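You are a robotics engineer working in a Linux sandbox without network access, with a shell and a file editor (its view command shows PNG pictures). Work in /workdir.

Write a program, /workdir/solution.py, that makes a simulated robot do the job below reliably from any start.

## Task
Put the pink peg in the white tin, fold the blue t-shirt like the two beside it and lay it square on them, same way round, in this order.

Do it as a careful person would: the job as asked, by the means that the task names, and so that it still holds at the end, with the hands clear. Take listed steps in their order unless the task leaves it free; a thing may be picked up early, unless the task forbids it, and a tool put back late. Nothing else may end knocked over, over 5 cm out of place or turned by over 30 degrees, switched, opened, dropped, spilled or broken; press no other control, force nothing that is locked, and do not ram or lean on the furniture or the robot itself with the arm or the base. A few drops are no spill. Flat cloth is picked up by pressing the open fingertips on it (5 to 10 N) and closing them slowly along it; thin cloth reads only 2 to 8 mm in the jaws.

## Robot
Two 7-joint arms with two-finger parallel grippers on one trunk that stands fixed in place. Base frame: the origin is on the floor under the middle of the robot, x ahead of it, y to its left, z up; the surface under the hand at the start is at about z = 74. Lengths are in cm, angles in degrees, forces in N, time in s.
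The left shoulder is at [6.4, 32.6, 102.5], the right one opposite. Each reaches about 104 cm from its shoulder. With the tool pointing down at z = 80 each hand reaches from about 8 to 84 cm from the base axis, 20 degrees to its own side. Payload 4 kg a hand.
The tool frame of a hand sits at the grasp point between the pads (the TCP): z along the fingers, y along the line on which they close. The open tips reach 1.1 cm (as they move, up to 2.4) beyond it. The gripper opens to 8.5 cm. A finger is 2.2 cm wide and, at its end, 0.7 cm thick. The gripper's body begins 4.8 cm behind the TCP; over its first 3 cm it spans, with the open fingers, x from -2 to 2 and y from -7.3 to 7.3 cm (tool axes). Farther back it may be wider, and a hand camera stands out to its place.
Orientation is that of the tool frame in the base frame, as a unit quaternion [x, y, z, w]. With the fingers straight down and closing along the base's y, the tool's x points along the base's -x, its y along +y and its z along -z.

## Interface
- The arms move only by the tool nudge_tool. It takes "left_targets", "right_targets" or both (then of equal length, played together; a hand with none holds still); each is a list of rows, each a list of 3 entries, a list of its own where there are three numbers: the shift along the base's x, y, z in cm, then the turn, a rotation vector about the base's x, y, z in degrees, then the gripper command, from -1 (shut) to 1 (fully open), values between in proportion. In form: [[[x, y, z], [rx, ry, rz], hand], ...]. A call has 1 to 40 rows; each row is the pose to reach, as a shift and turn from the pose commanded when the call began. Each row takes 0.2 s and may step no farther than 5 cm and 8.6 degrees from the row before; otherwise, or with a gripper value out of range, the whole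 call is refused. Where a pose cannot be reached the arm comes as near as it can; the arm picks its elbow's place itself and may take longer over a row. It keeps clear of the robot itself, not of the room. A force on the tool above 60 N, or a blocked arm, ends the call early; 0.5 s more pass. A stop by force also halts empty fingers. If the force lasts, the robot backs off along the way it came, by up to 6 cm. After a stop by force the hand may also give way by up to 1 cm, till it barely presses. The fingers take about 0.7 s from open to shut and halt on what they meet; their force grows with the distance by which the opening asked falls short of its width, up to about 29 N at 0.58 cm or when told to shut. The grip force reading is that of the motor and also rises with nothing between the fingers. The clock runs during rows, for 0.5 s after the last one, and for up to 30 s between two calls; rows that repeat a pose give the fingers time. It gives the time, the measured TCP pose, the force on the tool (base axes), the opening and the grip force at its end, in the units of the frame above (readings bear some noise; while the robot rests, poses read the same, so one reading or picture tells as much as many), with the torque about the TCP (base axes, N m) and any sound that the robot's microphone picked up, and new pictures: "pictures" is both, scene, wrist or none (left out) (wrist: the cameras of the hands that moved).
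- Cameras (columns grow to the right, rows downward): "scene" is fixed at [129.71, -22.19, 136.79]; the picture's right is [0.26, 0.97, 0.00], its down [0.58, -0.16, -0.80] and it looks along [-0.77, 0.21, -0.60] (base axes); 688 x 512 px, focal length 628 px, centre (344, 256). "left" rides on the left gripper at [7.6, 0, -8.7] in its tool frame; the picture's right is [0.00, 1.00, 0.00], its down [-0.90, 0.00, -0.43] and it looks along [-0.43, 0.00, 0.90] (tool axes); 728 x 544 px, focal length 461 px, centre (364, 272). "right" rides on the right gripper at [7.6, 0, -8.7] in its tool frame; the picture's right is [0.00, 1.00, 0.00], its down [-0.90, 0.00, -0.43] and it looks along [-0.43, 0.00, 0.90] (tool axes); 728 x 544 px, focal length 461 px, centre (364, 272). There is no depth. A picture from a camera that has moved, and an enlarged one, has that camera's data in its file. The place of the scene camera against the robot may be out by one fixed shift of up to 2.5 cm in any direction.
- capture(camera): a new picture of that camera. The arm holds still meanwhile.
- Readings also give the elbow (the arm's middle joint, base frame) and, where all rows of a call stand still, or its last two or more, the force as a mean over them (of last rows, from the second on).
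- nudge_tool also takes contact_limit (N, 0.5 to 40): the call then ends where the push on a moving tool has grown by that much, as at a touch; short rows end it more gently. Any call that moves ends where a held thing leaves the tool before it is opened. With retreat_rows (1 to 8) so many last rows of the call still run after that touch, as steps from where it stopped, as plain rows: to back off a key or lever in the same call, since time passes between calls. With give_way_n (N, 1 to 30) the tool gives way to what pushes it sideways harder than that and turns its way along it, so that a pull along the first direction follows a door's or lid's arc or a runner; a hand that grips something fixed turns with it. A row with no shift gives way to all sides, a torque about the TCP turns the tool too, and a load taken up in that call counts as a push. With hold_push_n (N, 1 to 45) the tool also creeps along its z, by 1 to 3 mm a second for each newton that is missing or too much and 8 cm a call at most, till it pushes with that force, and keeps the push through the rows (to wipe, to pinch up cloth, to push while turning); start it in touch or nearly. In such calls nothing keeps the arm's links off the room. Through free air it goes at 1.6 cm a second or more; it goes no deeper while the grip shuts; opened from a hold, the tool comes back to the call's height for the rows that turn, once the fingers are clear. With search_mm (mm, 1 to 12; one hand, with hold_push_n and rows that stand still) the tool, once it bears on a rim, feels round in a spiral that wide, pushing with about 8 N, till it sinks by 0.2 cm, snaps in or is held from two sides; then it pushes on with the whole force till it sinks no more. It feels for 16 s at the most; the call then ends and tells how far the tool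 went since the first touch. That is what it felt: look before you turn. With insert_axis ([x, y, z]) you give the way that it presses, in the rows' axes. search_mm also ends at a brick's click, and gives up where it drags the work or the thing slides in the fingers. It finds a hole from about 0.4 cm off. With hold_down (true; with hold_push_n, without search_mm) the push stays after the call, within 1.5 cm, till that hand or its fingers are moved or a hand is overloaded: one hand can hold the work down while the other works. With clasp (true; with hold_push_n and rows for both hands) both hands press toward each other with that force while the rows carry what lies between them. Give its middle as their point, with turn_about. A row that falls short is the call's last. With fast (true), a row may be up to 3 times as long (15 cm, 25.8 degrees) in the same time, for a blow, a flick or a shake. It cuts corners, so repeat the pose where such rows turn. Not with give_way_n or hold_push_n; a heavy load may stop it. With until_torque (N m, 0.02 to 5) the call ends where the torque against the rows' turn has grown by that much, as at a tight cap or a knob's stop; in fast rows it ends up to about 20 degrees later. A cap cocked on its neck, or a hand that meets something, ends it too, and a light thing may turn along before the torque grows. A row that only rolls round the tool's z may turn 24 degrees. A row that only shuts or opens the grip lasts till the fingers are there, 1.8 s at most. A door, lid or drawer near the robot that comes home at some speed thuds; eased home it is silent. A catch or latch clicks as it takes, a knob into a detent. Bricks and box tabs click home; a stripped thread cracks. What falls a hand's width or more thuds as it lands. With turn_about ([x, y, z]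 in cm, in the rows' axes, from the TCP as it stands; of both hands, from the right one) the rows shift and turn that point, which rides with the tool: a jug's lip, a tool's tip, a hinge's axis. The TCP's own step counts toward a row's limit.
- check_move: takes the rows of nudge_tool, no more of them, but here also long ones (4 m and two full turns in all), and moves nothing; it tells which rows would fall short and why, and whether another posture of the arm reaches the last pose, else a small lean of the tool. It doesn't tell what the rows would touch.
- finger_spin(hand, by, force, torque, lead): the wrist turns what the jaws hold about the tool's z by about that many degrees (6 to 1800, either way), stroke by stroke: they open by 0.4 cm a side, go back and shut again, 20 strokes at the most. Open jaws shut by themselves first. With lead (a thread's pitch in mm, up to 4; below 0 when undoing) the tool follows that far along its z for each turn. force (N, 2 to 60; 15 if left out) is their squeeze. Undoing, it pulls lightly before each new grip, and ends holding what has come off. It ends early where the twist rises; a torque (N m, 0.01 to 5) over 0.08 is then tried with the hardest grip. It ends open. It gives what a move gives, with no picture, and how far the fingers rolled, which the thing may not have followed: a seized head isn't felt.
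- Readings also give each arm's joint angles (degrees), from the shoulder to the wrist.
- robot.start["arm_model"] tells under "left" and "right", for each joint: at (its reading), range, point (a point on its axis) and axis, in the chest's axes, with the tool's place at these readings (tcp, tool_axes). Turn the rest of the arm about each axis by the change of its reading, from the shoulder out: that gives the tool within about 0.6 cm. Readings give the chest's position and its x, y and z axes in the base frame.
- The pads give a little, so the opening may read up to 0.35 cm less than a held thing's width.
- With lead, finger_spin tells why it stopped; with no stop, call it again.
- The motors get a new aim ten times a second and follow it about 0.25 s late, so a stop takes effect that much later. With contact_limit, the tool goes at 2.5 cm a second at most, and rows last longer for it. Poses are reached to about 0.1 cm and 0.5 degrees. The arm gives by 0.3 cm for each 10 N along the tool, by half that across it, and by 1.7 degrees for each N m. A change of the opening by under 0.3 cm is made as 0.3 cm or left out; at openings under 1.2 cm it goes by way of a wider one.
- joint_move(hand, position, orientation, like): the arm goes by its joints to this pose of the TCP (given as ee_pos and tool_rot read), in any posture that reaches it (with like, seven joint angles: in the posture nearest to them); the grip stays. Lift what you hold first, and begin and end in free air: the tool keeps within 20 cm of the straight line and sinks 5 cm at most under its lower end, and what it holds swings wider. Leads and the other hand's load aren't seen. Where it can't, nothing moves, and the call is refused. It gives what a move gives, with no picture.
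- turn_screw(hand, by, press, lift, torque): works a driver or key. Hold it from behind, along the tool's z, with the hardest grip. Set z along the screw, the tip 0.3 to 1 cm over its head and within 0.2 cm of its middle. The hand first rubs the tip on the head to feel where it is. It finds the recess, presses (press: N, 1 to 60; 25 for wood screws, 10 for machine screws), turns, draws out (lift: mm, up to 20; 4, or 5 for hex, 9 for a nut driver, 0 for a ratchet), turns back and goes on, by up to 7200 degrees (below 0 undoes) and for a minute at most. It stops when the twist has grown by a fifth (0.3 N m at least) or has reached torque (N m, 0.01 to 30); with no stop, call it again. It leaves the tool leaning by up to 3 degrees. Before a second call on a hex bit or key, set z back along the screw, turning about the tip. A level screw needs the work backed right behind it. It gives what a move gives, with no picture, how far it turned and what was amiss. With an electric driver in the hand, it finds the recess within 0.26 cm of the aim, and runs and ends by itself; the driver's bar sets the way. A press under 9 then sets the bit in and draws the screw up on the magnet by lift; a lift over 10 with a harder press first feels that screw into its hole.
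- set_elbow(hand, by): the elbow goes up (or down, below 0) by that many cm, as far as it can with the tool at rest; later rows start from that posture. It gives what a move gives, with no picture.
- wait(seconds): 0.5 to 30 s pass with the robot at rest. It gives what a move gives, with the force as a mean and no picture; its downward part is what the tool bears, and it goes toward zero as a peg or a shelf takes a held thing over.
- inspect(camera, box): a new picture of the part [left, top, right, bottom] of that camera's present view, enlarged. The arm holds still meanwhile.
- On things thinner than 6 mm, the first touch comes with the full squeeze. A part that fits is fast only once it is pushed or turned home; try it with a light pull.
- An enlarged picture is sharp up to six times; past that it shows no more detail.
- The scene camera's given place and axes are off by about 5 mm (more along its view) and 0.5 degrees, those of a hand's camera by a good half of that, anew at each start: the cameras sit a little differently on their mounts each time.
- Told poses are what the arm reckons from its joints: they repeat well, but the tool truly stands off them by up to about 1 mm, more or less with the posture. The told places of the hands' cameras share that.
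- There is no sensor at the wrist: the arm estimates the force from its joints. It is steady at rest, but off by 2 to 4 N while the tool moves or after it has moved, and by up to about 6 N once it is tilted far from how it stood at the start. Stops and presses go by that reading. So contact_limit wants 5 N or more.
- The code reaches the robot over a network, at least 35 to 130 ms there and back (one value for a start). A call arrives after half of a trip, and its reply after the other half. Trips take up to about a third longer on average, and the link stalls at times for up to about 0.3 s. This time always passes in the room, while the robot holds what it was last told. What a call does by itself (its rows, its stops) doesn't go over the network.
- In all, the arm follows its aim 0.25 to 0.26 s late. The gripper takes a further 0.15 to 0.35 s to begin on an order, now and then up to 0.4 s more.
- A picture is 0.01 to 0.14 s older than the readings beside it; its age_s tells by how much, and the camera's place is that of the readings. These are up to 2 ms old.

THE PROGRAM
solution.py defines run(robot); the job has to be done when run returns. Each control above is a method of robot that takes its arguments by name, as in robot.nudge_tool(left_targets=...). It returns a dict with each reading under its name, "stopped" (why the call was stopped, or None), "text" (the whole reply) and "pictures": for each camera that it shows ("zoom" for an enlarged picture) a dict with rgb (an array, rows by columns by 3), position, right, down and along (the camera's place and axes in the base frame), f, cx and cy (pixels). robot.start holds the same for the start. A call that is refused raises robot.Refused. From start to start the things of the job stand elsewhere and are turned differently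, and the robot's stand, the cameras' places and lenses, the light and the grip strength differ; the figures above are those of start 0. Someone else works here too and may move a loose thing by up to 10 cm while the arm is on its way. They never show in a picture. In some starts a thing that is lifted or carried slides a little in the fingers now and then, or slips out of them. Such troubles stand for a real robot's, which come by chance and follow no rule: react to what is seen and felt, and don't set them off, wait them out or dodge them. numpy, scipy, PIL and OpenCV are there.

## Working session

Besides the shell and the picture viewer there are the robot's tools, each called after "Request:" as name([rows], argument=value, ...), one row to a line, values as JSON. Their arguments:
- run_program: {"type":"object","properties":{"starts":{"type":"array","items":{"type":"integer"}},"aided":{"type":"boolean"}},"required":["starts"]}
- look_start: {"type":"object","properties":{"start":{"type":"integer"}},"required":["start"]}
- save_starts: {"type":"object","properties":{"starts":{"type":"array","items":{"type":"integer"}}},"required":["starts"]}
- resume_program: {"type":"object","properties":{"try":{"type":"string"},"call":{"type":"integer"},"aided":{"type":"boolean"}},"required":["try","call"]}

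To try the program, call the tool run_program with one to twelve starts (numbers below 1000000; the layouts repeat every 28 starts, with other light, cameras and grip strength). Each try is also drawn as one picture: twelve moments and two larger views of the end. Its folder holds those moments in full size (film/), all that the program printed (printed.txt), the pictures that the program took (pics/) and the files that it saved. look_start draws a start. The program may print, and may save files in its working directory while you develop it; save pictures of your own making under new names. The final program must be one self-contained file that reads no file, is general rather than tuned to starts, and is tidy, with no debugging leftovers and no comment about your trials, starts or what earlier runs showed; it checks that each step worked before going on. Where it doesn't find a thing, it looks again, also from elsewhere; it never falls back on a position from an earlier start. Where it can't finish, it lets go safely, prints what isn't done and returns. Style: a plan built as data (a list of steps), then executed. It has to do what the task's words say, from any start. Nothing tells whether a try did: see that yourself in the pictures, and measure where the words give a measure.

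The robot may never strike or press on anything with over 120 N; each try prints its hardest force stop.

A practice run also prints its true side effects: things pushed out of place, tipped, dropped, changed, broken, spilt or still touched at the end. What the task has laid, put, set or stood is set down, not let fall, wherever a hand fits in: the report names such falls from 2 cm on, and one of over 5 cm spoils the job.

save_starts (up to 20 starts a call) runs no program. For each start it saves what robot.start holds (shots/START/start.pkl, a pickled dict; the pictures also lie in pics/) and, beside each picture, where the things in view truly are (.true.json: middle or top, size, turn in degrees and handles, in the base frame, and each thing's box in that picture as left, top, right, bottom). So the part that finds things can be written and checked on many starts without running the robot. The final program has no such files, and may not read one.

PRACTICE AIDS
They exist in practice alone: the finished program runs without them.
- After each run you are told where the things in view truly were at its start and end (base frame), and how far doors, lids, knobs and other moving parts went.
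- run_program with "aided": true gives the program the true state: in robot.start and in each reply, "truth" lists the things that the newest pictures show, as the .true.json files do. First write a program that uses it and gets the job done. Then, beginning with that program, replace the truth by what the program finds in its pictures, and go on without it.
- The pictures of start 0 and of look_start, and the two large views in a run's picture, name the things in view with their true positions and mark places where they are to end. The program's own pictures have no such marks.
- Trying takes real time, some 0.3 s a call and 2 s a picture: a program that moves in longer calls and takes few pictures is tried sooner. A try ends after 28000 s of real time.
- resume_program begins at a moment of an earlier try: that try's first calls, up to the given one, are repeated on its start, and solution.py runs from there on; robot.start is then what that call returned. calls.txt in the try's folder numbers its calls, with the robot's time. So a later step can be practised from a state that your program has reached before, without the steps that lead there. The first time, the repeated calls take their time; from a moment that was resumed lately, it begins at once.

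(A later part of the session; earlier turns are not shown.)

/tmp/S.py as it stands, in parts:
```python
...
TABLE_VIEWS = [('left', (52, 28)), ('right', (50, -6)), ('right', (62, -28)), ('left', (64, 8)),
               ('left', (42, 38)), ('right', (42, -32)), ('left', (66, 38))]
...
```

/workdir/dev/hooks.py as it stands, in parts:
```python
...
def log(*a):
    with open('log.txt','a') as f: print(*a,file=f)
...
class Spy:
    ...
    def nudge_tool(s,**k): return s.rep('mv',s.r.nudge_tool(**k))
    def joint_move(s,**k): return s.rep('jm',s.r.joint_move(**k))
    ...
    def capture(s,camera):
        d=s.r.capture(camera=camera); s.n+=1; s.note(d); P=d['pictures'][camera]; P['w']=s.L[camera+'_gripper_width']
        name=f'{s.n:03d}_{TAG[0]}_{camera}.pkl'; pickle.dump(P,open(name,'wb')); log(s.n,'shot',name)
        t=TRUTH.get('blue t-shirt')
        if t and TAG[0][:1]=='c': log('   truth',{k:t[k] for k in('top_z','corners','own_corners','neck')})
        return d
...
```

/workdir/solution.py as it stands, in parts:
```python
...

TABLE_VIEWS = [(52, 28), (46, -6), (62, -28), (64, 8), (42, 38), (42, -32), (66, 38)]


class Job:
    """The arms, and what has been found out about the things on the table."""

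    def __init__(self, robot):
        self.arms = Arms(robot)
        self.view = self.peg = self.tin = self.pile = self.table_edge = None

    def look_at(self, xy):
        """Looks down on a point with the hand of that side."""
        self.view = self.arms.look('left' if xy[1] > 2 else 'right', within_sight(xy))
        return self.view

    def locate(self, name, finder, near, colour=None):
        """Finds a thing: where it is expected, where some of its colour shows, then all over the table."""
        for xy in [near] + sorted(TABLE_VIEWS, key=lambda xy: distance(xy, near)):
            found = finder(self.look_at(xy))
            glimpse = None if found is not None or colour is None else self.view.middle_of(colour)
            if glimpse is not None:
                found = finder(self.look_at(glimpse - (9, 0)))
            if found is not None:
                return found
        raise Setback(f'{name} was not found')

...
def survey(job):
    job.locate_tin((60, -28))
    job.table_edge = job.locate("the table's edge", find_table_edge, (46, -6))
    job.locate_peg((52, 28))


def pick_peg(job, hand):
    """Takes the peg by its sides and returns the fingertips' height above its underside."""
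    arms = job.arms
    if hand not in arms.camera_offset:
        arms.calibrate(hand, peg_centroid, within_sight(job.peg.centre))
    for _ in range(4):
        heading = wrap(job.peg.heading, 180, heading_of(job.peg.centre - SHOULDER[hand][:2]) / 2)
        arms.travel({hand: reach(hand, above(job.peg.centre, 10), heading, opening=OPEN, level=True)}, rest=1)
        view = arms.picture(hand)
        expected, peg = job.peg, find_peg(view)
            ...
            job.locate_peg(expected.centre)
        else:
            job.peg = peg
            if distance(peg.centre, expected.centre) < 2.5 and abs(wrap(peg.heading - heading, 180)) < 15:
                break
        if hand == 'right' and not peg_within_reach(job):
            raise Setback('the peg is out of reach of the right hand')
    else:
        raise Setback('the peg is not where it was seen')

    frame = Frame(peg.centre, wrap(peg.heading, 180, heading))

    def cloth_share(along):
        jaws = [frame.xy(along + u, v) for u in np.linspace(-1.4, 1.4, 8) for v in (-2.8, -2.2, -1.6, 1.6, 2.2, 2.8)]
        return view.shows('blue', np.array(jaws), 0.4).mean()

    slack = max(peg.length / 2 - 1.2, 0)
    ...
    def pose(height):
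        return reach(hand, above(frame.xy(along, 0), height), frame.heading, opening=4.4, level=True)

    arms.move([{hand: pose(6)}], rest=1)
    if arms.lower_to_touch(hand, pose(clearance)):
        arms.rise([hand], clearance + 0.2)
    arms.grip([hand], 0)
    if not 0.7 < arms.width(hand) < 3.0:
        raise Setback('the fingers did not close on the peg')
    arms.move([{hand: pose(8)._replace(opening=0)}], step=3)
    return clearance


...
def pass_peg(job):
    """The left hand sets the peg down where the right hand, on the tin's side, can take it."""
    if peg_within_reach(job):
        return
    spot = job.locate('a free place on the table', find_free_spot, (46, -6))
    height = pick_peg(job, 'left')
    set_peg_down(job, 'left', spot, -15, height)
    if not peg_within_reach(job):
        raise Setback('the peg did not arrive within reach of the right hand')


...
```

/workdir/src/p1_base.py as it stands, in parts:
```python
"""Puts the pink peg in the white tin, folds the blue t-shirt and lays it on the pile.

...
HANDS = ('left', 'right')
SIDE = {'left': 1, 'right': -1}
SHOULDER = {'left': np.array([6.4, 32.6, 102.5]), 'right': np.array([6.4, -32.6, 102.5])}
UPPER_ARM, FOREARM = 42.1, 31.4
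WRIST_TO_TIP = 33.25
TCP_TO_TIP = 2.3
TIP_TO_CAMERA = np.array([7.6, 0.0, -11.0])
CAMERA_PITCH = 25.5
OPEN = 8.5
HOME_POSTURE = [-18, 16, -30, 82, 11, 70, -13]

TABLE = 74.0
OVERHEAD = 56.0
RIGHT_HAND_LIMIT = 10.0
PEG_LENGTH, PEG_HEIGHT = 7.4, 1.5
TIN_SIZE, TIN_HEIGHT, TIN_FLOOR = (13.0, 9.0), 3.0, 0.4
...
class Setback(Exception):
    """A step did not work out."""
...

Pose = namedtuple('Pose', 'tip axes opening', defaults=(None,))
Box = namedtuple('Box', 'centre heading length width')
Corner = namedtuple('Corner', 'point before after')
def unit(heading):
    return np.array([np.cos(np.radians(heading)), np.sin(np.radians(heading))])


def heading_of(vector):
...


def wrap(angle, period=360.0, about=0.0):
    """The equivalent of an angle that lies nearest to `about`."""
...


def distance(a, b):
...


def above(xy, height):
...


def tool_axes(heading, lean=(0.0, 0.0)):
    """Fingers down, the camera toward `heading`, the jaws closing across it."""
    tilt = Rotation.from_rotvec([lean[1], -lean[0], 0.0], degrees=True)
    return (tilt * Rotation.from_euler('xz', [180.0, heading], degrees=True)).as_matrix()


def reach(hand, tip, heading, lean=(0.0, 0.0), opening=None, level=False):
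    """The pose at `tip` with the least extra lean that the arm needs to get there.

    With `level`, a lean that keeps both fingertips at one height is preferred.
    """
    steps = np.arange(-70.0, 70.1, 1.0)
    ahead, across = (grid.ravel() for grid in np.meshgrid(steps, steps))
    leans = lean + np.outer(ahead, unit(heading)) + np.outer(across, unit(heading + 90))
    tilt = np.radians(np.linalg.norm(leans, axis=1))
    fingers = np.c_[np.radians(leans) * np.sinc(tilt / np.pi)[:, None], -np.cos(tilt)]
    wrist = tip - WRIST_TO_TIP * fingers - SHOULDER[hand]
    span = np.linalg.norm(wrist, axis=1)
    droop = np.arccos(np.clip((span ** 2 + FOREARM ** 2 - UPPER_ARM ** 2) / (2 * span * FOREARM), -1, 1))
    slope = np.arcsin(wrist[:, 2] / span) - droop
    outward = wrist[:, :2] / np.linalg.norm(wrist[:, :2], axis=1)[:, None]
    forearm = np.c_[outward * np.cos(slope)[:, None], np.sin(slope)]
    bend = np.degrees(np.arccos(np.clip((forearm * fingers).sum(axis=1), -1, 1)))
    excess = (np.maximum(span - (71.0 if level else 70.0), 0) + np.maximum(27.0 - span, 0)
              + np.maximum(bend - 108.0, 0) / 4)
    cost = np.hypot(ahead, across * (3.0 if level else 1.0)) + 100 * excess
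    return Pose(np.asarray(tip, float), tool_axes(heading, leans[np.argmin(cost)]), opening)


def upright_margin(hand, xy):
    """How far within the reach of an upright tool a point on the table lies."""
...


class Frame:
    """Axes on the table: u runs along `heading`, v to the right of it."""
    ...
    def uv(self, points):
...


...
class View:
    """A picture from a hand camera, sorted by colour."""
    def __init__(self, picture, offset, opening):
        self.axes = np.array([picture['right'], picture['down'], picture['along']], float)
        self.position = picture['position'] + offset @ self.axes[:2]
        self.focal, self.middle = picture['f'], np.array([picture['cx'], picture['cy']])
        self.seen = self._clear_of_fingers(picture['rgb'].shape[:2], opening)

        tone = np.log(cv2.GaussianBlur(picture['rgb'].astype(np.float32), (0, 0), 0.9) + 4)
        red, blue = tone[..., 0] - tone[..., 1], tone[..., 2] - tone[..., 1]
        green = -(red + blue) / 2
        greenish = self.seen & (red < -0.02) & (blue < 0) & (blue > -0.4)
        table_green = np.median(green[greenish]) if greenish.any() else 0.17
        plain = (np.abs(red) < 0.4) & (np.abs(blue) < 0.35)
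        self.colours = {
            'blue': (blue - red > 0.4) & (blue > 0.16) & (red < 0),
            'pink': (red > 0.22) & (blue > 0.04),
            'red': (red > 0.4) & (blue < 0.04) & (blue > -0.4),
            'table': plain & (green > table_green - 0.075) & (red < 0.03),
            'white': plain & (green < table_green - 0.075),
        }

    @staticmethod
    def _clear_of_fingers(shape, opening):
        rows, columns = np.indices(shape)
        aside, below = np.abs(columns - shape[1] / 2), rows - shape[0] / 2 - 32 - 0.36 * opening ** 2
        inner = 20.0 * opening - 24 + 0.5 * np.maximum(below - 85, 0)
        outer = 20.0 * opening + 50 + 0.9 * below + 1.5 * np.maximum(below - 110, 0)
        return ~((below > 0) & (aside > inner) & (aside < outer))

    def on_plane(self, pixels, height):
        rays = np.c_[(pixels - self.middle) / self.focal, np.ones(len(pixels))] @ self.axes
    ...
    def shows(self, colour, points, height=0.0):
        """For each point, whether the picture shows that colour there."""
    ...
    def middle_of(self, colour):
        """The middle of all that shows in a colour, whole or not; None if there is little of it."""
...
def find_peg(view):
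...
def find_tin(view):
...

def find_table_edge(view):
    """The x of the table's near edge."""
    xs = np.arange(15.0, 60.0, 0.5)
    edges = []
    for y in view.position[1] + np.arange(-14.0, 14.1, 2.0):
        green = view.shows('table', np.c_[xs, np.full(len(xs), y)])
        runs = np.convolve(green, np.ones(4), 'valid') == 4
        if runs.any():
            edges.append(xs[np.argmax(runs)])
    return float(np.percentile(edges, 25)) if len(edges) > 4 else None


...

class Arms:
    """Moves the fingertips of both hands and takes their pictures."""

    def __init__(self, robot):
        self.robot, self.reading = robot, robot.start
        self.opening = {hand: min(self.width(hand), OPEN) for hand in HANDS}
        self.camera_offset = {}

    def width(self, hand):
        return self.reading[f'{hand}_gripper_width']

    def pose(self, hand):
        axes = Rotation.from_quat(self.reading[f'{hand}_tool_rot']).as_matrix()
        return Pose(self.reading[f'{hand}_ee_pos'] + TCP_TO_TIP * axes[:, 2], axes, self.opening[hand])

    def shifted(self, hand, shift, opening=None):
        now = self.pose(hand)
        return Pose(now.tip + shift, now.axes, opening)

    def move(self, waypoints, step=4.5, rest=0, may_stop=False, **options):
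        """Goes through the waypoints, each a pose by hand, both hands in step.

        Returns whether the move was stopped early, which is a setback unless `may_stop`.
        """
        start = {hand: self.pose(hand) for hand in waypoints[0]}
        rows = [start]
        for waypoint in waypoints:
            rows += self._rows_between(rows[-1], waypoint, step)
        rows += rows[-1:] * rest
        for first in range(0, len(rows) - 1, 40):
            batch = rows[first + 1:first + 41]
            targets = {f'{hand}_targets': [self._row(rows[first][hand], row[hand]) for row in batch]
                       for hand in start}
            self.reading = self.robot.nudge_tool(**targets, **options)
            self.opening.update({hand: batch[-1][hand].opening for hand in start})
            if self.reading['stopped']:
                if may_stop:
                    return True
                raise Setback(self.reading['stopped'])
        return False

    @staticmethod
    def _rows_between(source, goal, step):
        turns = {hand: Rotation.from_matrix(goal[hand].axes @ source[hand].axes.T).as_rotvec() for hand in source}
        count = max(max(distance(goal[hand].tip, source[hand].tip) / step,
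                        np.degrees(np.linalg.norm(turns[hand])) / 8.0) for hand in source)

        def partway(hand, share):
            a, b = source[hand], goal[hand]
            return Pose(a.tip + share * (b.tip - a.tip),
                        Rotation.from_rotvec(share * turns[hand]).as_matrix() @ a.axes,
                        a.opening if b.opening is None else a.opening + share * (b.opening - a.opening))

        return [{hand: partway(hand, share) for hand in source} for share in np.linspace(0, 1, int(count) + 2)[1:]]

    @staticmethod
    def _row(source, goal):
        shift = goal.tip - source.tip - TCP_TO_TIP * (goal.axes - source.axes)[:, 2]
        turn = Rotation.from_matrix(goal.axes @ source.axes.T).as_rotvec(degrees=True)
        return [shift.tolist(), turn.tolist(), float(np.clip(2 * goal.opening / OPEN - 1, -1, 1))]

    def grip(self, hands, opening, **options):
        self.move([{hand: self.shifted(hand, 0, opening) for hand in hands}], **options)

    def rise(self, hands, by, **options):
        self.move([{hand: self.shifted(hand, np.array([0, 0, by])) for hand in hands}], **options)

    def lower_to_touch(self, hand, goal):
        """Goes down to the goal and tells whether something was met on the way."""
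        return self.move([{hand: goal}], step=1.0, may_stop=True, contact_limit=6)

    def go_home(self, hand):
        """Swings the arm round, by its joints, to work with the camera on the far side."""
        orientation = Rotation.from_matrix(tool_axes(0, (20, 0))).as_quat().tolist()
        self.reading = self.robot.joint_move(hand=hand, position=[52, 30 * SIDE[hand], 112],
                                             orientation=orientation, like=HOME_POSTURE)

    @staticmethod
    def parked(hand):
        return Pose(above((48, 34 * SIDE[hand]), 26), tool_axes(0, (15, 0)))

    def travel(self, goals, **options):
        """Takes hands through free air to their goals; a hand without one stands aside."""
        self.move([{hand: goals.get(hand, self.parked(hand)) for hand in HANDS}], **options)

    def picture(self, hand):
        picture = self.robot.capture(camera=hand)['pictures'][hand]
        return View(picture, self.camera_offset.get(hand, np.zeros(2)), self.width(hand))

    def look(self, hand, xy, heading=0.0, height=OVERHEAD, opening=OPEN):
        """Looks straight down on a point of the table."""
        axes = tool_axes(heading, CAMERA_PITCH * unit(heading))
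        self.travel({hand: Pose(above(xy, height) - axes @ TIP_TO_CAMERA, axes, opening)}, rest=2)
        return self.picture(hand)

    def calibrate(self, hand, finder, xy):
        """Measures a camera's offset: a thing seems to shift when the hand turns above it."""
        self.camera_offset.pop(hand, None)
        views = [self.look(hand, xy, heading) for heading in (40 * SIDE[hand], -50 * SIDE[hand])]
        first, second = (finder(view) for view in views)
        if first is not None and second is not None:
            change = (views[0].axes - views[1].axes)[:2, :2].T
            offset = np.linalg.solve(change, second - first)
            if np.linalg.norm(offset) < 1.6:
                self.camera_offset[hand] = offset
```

```bash
cd /workdir && cp -r src src_009 && python - <<'EOF'
import re
s=open('src/p1_base.py').read()

s=s.replace('''Pose = namedtuple('Pose', 'tip axes opening', defaults=(None,))
''','''Pose = namedtuple('Pose', 'tip heading lean opening', defaults=(UPRIGHT, None))
''')
s=s.replace('''HOME_POSTURE =''','''UPRIGHT = np.zeros(2)
HOME_POSTURE =''')
s=s.replace('''def tool_axes(heading, lean=(0.0, 0.0)):
    """Fingers down, the camera toward `heading`, the jaws closing across it."""
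    tilt = Rotation.from_rotvec([lean[1], -lean[0], 0.0], degrees=True)
    return (tilt * Rotation.from_euler('xz', [180.0, heading], degrees=True)).as_matrix()
''','''def attitude(heading, lean):
    """The tool's rotation: fingers down, the camera toward `heading`, the jaws closing across it."""
    tilt = Rotation.from_rotvec([lean[1], -lean[0], 0.0], degrees=True)
    return tilt * Rotation.from_euler('xz', [180.0, heading], degrees=True)
''')
s=s.replace("def reach(hand, tip, heading, lean=(0.0, 0.0), opening=None, level=False):","def reach(hand, tip, heading, lean=UPRIGHT, opening=None, level=False):")
s=s.replace('''              + np.maximum(bend - 108.0, 0) / 4)
''','''              + np.maximum(bend - 108.0, 0) / 4 + np.maximum(16.0 - bend, 0) / 4)
''')
s=s.replace("return Pose(np.asarray(tip, float), tool_axes(heading, leans[np.argmin(cost)]), opening)","return Pose(np.asarray(tip, float), heading, leans[np.argmin(cost)], opening)")

old=s[s.index("        tone = np.log("):s.index("    @staticmethod\n    def _clear_of_fingers")]
new='''        tone = np.log(cv2.GaussianBlur(picture['rgb'].astype(np.float32), (0, 0), 0.9) + 4)
        red, blue = tone[..., 0] - tone[..., 1], tone[..., 2] - tone[..., 1]
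        plain = (np.abs(red) < 0.4) & (np.abs(blue) < 0.35)
        greenish = self.seen & plain & (red + blue < -0.17)
        if greenish.mean() > 0.03:
            red = red - np.median(red[greenish]) + TABLE_TINT[0]
            blue = blue - np.median(blue[greenish]) + TABLE_TINT[1]
        green = red + blue < sum(TABLE_TINT) + 0.15
        self.colours = {
            'blue': (blue - red > 0.4) & (blue > 0.16) & (red < 0),
            'pink': (red > 0.22) & (blue > 0.04),
            'red': (red > 0.4) & (blue < 0.04) & (blue > -0.4),
            'table': plain & green & (red < -0.03),
            'white': plain & ~green,
        }

'''
s=s.replace(old,new)
s=s.replace("TABLE = 74.0\n","TABLE = 74.0\nTABLE_TINT = (-0.19, -0.14)\n")

old=s[s.index("class Arms:"):]
new='''class Arms:
    """Moves the fingertips of both hands and takes their pictures."""

    def __init__(self, robot):
        self.robot, self.reading = robot, robot.start
        self.opening = {hand: min(self.width(hand), OPEN) for hand in HANDS}
        self.heading = dict.fromkeys(HANDS, 0.0)
        self.camera_offset = {}
        self.trail = []

    def width(self, hand):
        return self.reading[f'{hand}_gripper_width']

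    def holds(self, hand):
        return self.opening[hand] == 0 and self.width(hand) > 0.08

    def pose(self, hand):
        rotation = Rotation.from_quat(self.reading[f'{hand}_tool_rot'])
        fingers = rotation.apply([0, 0, 1])
        lean = np.degrees(np.arccos(min(-fingers[2], 1.0))) * unit(heading_of(fingers))
        heading = -heading_of((attitude(0, lean).inv() * rotation).apply([1, 0, 0]))
        return Pose(self.reading[f'{hand}_ee_pos'] + TCP_TO_TIP * fingers,
                    wrap(heading, about=self.heading[hand]), lean, self.opening[hand])

    def shifted(self, hand, shift):
        now = self.pose(hand)
        return reach(hand, now.tip + shift, now.heading, now.lean, level=True)

    def move(self, waypoints, step=4.5, rest=0, may_stop=False, **options):
        """Goes through the waypoints, each a pose by hand, both hands in step.

        Returns whether the move was stopped early, which is a setback unless `may_stop`.
        """
        hands = list(waypoints[0])
        rows = [{hand: self.pose(hand) for hand in hands}]
        for waypoint in waypoints:
            rows += self._rows_between(rows[-1], waypoint, step)
        rows += rows[-1:] * rest
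        for first in range(0, len(rows) - 1, 40):
            batch = rows[first + 1:first + 41]
            targets = {f'{hand}_targets': [self._row(rows[first][hand], row[hand]) for row in batch]
                       for hand in hands}
            self.reading = self.robot.nudge_tool(**targets, **options)
            stopped = self.reading['stopped']
            if stopped:
                gaps = [sum(distance(row[hand].tip, self.pose(hand).tip) for hand in hands) for row in batch]
                batch = batch[:np.argmin(gaps) + 1]
            self.trail += batch
            for hand, pose in batch[-1].items():
                self.opening[hand], self.heading[hand] = pose.opening, pose.heading
            if stopped and not may_stop:
                raise Setback(stopped)
            if stopped:
                return True
        return False

    @staticmethod
    def _rows_between(source, goal, step):
        ends = {hand: (a, goal[hand] if goal[hand].opening is not None else goal[hand]._replace(opening=a.opening))
                for hand, a in source.items()}
        count = max(max(distance(a.tip, b.tip) / step, np.hypot(b.heading - a.heading, distance(a.lean, b.lean)) / 7.0)
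                    for a, b in ends.values())
        return [{hand: Pose(*(p + share * (q - p) for p, q in zip(a, b))) for hand, (a, b) in ends.items()}
                for share in np.linspace(0, 1, int(count) + 2)[1:]]

    @staticmethod
    def _row(source, goal):
        before, after = attitude(source.heading, source.lean), attitude(goal.heading, goal.lean)
        shift = goal.tip - source.tip - after.apply([0, 0, TCP_TO_TIP]) + before.apply([0, 0, TCP_TO_TIP])
        turn = (after * before.inv()).as_rotvec(degrees=True)
        return [shift.tolist(), turn.tolist(), float(np.clip(2 * goal.opening / OPEN - 1, -1, 1))]

    def grip(self, hands, opening, **options):
        self.move([{hand: self.pose(hand)._replace(opening=opening) for hand in hands}], **options)
        self.trail = []

    def rise(self, hands, by, **options):
        self.move([{hand: self.shifted(hand, (0, 0, by)) for hand in hands}], **options)

    def lower_to_touch(self, hand, goal):
        """Goes down to the goal and tells whether something was met on the way."""
        return self.move([{hand: goal}], step=1.0, may_stop=True, contact_limit=6)

    def let_go(self):
        """Takes what is held back the way it came, releases it there and lifts the hands clear."""
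        if self.trail and any(self.holds(hand) for hand in self.trail[0]):
            self.move(self.trail[::-1], may_stop=True, contact_limit=20)
        for hand in HANDS:
            self.grip([hand], min(max(self.opening[hand], self.width(hand) + 2.5), OPEN), may_stop=True)
        low = [hand for hand in HANDS if self.pose(hand).tip[2] < TABLE + 15]
        if low:
            self.rise(low, 12, may_stop=True)

    def go_home(self, hand):
        """Swings the arm round, by its joints, to work with the camera on the far side."""
        self.reading = self.robot.joint_move(hand=hand, position=[52, 30 * SIDE[hand], 112],
                                             orientation=attitude(0, (20, 0)).as_quat().tolist(), like=HOME_POSTURE)
        self.heading[hand] = 0.0

    def travel(self, goals, **options):
        """Takes hands through free air to their goals; a hand without one stands aside."""
        aside = {hand: Pose(above((48, 34 * SIDE[hand]), 26), 0.0, 15 * unit(0)) for hand in HANDS}
        self.move([{**aside, **goals}], **options)

    def picture(self, hand):
        picture = self.robot.capture(camera=hand)['pictures'][hand]
        return View(picture, self.camera_offset.get(hand, np.zeros(2)), self.width(hand))

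    def look(self, hand, xy, heading=0.0, height=OVERHEAD, opening=OPEN):
        """Looks straight down on a point of the table."""
        lean = CAMERA_PITCH * unit(heading)
        tip = above(xy, height) - attitude(heading, lean).apply(TIP_TO_CAMERA)
        self.travel({hand: Pose(tip, heading, lean, opening)}, rest=2)
        return self.picture(hand)

    def calibrate(self, hand, finder, xy):
        """Measures a camera's offset: a thing seems to shift when the hand turns above it."""
        views = [self.look(hand, xy, heading) for heading in (40 * SIDE[hand], -50 * SIDE[hand])]
        first, second = (finder(view) for view in views)
        if first is not None and second is not None:
            change = (views[0].axes - views[1].axes)[:2, :2].T
            offset = np.linalg.solve(change, second - first)
            if np.linalg.norm(offset) < 1.6:
                self.camera_offset[hand] = offset

'''
s=s.replace(old,new)
open('src/p1_base.py','w').write(s)
EOF
cat > /tmp/bend.py <<'EOF'
import re,glob,numpy as np
exec(open('/workdir/src/p1_base.py').read())
# compare the model's bend with j6 for some poses
def bend(hand,tip,lean):
    f=attitude(0,lean).apply([0,0,1]); w=tip-WRIST_TO_TIP*f-SHOULDER[hand]; s=np.linalg.norm(w)
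    dr=np.arccos((s*s+FOREARM**2-UPPER_ARM**2)/(2*s*FOREARM)); sl=np.arcsin(w[2]/s)-dr; o=w[:2]/np.linalg.norm(w[:2])
    return np.degrees(np.arccos(np.r_[o*np.cos(sl),np.sin(sl)]@f)).round(),s.round()
print(bend('right',np.array([48.3,-6.8,76.8]),24*unit(20)),11)
print(bend('right',np.array([49.2,-10.7,79.3]),24*unit(20)),-5)
print(bend('right',np.array([48.7,-7.7,75.2]),UPRIGHT),47)
print(bend('left',np.array([28.4,20.5,77]),UPRIGHT),19)
print(bend('left',np.array([42.5,21.9,76]),UPRIGHT),34)
print(bend('right',np.array([48.3,-6.8,76.8]),np.array([8,12])))
print(bend('right',np.array([43,-12,76.8]),np.array([8,12])))
print(bend('right',np.array([47,-34,100]),np.array([15,0])),52)
for l in (16,25): print(bend('right',np.array([48,-9,74.5]),l*unit(58)),bend('right',np.array([44,-12,74.5]),l*unit(58)))
EOF
python /tmp/bend.py; cat dev/chk1.py dev/col.py | head -60
```

```text
(np.float64(7.0), np.float64(36.0)) 11
(np.float64(4.0), np.float64(35.0)) -5
(np.float64(39.0), np.float64(49.0)) 47
(np.float64(14.0), np.float64(26.0)) 19
(np.float64(27.0), np.float64(38.0)) 34
(np.float64(20.0), np.float64(42.0))
(np.float64(13.0), np.float64(35.0))
(np.float64(52.0), np.float64(44.0)) 52
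(np.float64(15.0), np.float64(40.0)) (np.float64(11.0), np.float64(35.0))
(np.float64(16.0), np.float64(36.0)) (np.float64(19.0), np.float64(31.0))
import sys; sys.path.insert(0,'/tmp')
import S, numpy as np, pickle, glob, json, re
from numpy import array
np.set_printoptions(precision=2,suppress=True)
for R in sorted(glob.glob('runs/008_*')):
    s=int(R.split('start')[1]); T={}
    for c in ('scene','left','right'):
        for t in json.load(open(f'shots/{s}/pics/000_{c}.true.json'))['things']: T[t['name']]=t
    off=eval([l for l in open(R+'/log.txt') if l.startswith('offsets')][0][8:])
    def V(f):
        P=pickle.load(open(f,'rb')); return S.View(P,off.get(f.split('_')[-1][:-4],np.zeros(2)),1.85 if f in sorted(glob.glob(R+'/*put_peg*'))[-3:] else 8.5)
    out=[s]
    tc=np.array(T['pelota tin']['top'][:2])
    for f in sorted(glob.glob(R+'/*put_peg*'))[-3:]:
        b=S.find_tin(V(f)); out.append(None if b is None else (b.centre-tc).round(1).tolist())
    b=S.find_pile(V(glob.glob(R+'/*cloth_right*')[0])); r=T['folded red t-shirt']
    out+=['pile',b and (b.centre-r['centre'][:2],round(b.heading-r['yaw']-90,1),round(b.length,1),round(b.width,1))]
    o=S.find_shirt(V(glob.glob(R+'/*cloth_left*')[0])); oc=np.array(T['blue t-shirt']['own_corners'])[:,:2]
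    fs=None if o is None else S.free_side(o)
    out+=['side',fs and [(c.point-t,round(c.before),round(c.after)) for c,t in zip(fs,oc[1:3])]]
    f=glob.glob(R+'/*pass_peg_right*'); out+=['spot',f and S.find_free_spot(V(f[0]))]
    print(*out)
for f in sorted(glob.glob('runs/007*/s1_left.pkl')):
    v=S.View(pickle.load(open(f,'rb')),np.zeros(2),8.5); v.seen[:]=True; o=S.find_shirt(v); print(f,S.free_side(o))
import sys; sys.path.insert(0,'/workdir/dev')
from lib0 import *
S={}
for s in range(32):
    d=pickle.load(open(f'shots/{s}/start.pkl','rb')); T={}
    for c in ('scene','left','right'):
        for t in json.load(open(f'shots/{s}/pics/000_{c}.true.json'))['things']: T[t['name']]=t
    oc=np.array(T['blue t-shirt']['own_corners']); r=np.array(T['folded red t-shirt']['centre']); pg=T['pink peg']
    tin=np.array(T.get('white tin',{}).get('centre') or T['pelota tin']['top'])
    pts={'blue':oc[1]+[6,3,0],'table':oc[1]+[3,-6,0],'red':r+[-3,6.5,1],'pink':np.array(pg['centre'])+[0,0,.7],'tin':np.r_[tin[:2],74.4]}
    for c,P in d['pictures'].items():
        f=P['rgb'].astype(float)+4
        L=np.stack([np.log(f[...,0]/f[...,1]),np.log(f[...,2]/f[...,1]),f.max(2)],-1)
        for k,p in pts.items():
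            u,v=np.round(project(P,p)).astype(int)
            if 12<u<f.shape[1]-12 and 12<v<(330 if c!='scene' else 500):
                if k=='pink':
                    w=L[v-12:v+12,u-12:u+12].reshape(-1,3); x=np.median(w[np.argsort(-w[:,0])[:60]],0)
                else: x=np.median(L[v-3:v+4,u-3:u+4].reshape(-1,3),0)
                S.setdefault((k,c=='scene'),[]).append(x)
for k in sorted(S):
    a=np.array(S[k]); print(k,len(a),'R/G',np.round(np.percentile(a[:,0],[0,10,50,90,100]),2),'B/G',np.round(np.percentile(a[:,1],[0,10,50,90,100]),2),'V',np.round(np.percentile(a[:,2],[0,50,100])))
print(sorted(set(round(pickle.load(open(f'shots/{s}/start.pkl','rb'))['pictures']['left']['f']) for s in range(32))))
print(sorted(set(pickle.load(open(f'shots/{s}/start.pkl','rb'))['pictures']['left']['rgb'].shape for s in range(32))))
for s in range(0,32,4):
    d=pickle.load(open(f'shots/{s}/start.pkl','rb'))
    for h in HANDS:
        P=d['pictures'][h]; R=Rot.from_quat(d[h+'_tool_rot']).as_matrix()
        print(s,h,np.round(R.T@(P['position']-d[h+'_ee_pos']),2),np.round(R.T@P['along'],3),P['f'],end=' | ')
    print()
```

```bash
cd /workdir && python - <<'EOF'
s=open('src/p1_base.py').read()
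s=s.replace('''    excess = (np.maximum(span - (71.0 if level else 70.0), 0) + np.maximum(27.0 - span, 0)
              + np.maximum(bend - 108.0, 0) / 4 + np.maximum(16.0 - bend, 0) / 4)
''','''    inward_bend = np.degrees(slope - np.arctan2(fingers[:, 2], (fingers[:, :2] * outward).sum(axis=1)))
    excess = (np.maximum(span - (71.0 if level else 70.0), 0) + np.maximum(27.0 - span, 0)
              + np.maximum(bend - 108.0, 0) / 4 + np.maximum(13.0 - wrap(inward_bend), 0) / 4)
''')
s=s.replace("HOME_POSTURE = [-18, 16, -30, 82, 11, 70, -13]","HOME_POSTURE = [-38, 20, -52, 86, 20, 70, -20]")
s=s.replace('''def find_table_edge(view):''','''def outline_of(box):
    frame = Frame(box.centre, box.heading)
    return np.array([frame.xy(u * box.length / 2, v * box.width / 2) for u, v in ((1, 1), (1, -1), (-1, -1), (-1, 1))])


def still_there(view, colour, outline, height, xy):
    """Whether a close look shows a thing round the point `xy` as its outline has it."""
    steps = np.arange(-7, 7.1, 0.5)
    spots = xy + np.array([(a, b) for a in steps for b in steps])
    depth = np.array([cv2.pointPolygonTest(outline.astype(np.float32), tuple(spot), True) for spot in spots])
    bare = view.shows('table', spots[depth > 1.2], height).sum()
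    covered = view.shows(colour, spots[depth < -3.0], height).sum() if colour else 0
    return bare + covered < 20


def find_table_edge(view):''')
open('src/p1_base.py','w').write(s)
EOF
cat > src/p2_peg.py <<'EOF'
# ---------------------------------------------------------------- finding things

class Job:
    """The arms, and what has been found out about the things on the table."""

    def __init__(self, robot):
        self.arms = Arms(robot)
        self.view = self.table_edge = self.peg = self.tin = self.pile = None
        self.shirt = self.frame = self.widths = self.package = None

    def look_at(self, xy):
        """Looks down on a point with the hand of that side."""
        self.view = self.arms.look('left' if xy[1] > 2 else 'right', within_sight(xy))
        return self.view

    def locate(self, name, finder, near, colour=None):
        """Finds a thing: where it is expected, where some of its colour shows, then all over the table."""
        for xy in [near] + sorted(TABLE_VIEWS, key=lambda xy: distance(xy, near)):
            found = finder(self.look_at(xy))
            glimpse = None if found is not None or colour is None else self.view.middle_of(colour)
            if glimpse is not None:
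                found = finder(self.look_at(glimpse - (9, 0)))
            if found is not None:
                return found
        raise Setback(f'{name} was not found')

    def locate_peg(self, near=(52, 28)):
        self.peg = self.locate('the pink peg', find_peg, near, 'pink')

    def locate_tin(self, near=(60, -28)):
        self.tin = self.locate('the white tin', find_tin, near)

    def locate_pile(self, near=(48, -28)):
        self.pile = self.locate('the pile', find_pile, near, 'red')

    def locate_shirt(self, near=(50, 10)):
        self.shirt = self.locate('the blue t-shirt', find_shirt, near, 'blue')


def within_sight(xy):
    return np.clip(xy, (41, -42), (68, 44))


def survey(job):
    for hand in HANDS:
        job.arms.go_home(hand)
    job.locate_tin()
    job.table_edge = job.locate("the table's edge", find_table_edge, (46, -6))
    job.locate_peg()


# ---------------------------------------------------------------- the peg

def look_at_peg(job):
    job.locate_peg(job.peg.centre)
    job.tin = find_tin(job.view) or job.tin


def peg_within_reach(job):
    return job.peg.centre[1] < RIGHT_HAND_LIMIT and upright_margin('right', job.peg.centre) > -8


def peg_in_tin(job):
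    u, v = Frame(job.tin.centre, job.tin.heading).uv(job.peg.centre)
    return abs(u) < job.tin.length / 2 - 1.5 and abs(v) < job.tin.width / 2 - 1.2


def pick_peg(job, hand):
    """Takes the peg by its sides and returns the fingertips' height above its underside."""
    arms = job.arms
    if hand not in arms.camera_offset:
        arms.calibrate(hand, peg_centroid, within_sight(job.peg.centre))
    heading = wrap(job.peg.heading, 180, heading_of(job.peg.centre - SHOULDER[hand][:2]) / 2)
    arms.travel({hand: reach(hand, above(job.peg.centre, 10), heading, opening=OPEN, level=True)}, rest=1)
    view = arms.picture(hand)
    peg = find_peg(view)
    if peg is None or distance(peg.centre, job.peg.centre) > 2.5 or abs(wrap(peg.heading - heading, 180)) > 15:
        raise Setback('the peg is not where it was seen')
    frame = Frame(peg.centre, wrap(peg.heading, 180, heading))

    def cloth_share(along):
        jaws = [frame.xy(along + u, v) for u in np.linspace(-1.4, 1.4, 8) for v in (-2.8, -2.2, -1.6, 1.6, 2.2, 2.8)]
        return view.shows('blue', np.array(jaws), 0.4).mean()

    slack = max(peg.length / 2 - 1.2, 0)
    along = min(np.linspace(-slack, slack, 11), key=lambda a: cloth_share(a) + 0.02 * abs(a))
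    clearance = 0.9 if cloth_share(along) > 0.2 else 0.35

    def pose(height):
        return reach(hand, above(frame.xy(along, 0), height), frame.heading, opening=4.4, level=True)

    arms.move([{hand: pose(6)}], rest=1)
    if arms.lower_to_touch(hand, pose(clearance)):
        arms.rise([hand], clearance + 0.2)
    arms.grip([hand], 0)
    if not 0.7 < arms.width(hand) < 3.0:
        raise Setback('the fingers did not close on the peg')
    arms.rise([hand], CARRY_HEIGHT, step=3)
    return clearance


def hold_peg_over(job, hand, xy, heading):
    job.arms.move([{hand: reach(hand, above(xy, CARRY_HEIGHT), heading, level=True)}], rest=1)
    if not job.arms.holds(hand):
        raise Setback('the peg slipped out of the fingers')


def set_peg_down(job, hand, height):
    arms = job.arms
    xy = arms.pose(hand).tip[:2]
    arms.rise([hand], height + 3.5 - CARRY_HEIGHT, rest=1)
    arms.lower_to_touch(hand, arms.shifted(hand, (0, 0, TABLE + height - arms.pose(hand).tip[2])))
    if arms.pose(hand).tip[2] > TABLE + height + 1.8:
        raise Setback('something is in the way of the peg')
    arms.grip([hand], arms.width(hand) + 1.5)
    arms.rise([hand], 10)
    job.peg = job.peg._replace(centre=xy)


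def pass_peg(job):
    """The left hand sets the peg down where the right hand, on the tin's side, can take it."""
    spot = job.locate('a free place on the table', find_free_spot, (46, -6))
    height = pick_peg(job, 'left')
    hold_peg_over(job, 'left', spot, -15)
    set_peg_down(job, 'left', height)


def put_peg_in_tin(job):
    if not peg_within_reach(job):
        return pass_peg(job)
    arms = job.arms
    height = pick_peg(job, 'right')
    for camera_height in (26, 40, OVERHEAD):
        tin = find_tin(arms.look('right', job.tin.centre - (6, 0), height=camera_height, opening=0))
        if tin is None:
            continue
        job.tin = tin
        hold_peg_over(job, 'right', tin.centre, wrap(tin.heading, 180, 75))
        if still_there(arms.picture('right'), None, outline_of(tin), TIN_HEIGHT, tin.centre):
            return set_peg_down(job, 'right', height + TIN_FLOOR)
    raise Setback('the white tin is not where it was seen')


EOF
python - <<'EOF'
s=open('/workdir/src/p1_base.py').read()
s=s.replace("RIGHT_HAND_LIMIT = 10.0\n","TABLE_VIEWS = [(52, 28), (46, -6), (62, -28), (64, 8), (42, 38), (42, -32), (66, 38)]\nRIGHT_HAND_LIMIT = 10.0\nCARRY_HEIGHT = 8.0\n")
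open('/workdir/src/p1_base.py','w').write(s)
EOF
cat > /tmp/colchk.py <<'EOF'
import pickle,glob,numpy as np,cv2,sys
exec(open('/workdir/src/p1_base.py').read())
fs=sorted(glob.glob('/workdir/runs/009_start150/*.pkl'))
fs=[fs[i] for i in (0,1,2,3,6,11,12,14,15,17,20,25)]
ims=[]
for f in fs:
    P=pickle.load(open(f,'rb')); v=View(P,np.zeros(2),P['w']); im=np.zeros_like(P['rgb'])
    for k,c in dict(table=(0,160,0),white=(255,255,255),blue=(0,0,255),red=(255,0,0),pink=(255,100,255)).items(): im[v.colours[k]]=c
    im[~v.seen]//=4
    ims.append(cv2.resize(np.hstack([P['rgb'],im]),None,fx=.33,fy=.33,interpolation=cv2.INTER_AREA))
cv2.imwrite('/workdir/view/a.png',np.vstack([np.hstack(ims[i:i+3]) for i in range(0,12,3)])[...,::-1])
EOF
python /tmp/colchk.py
```

```text
(no output)
```

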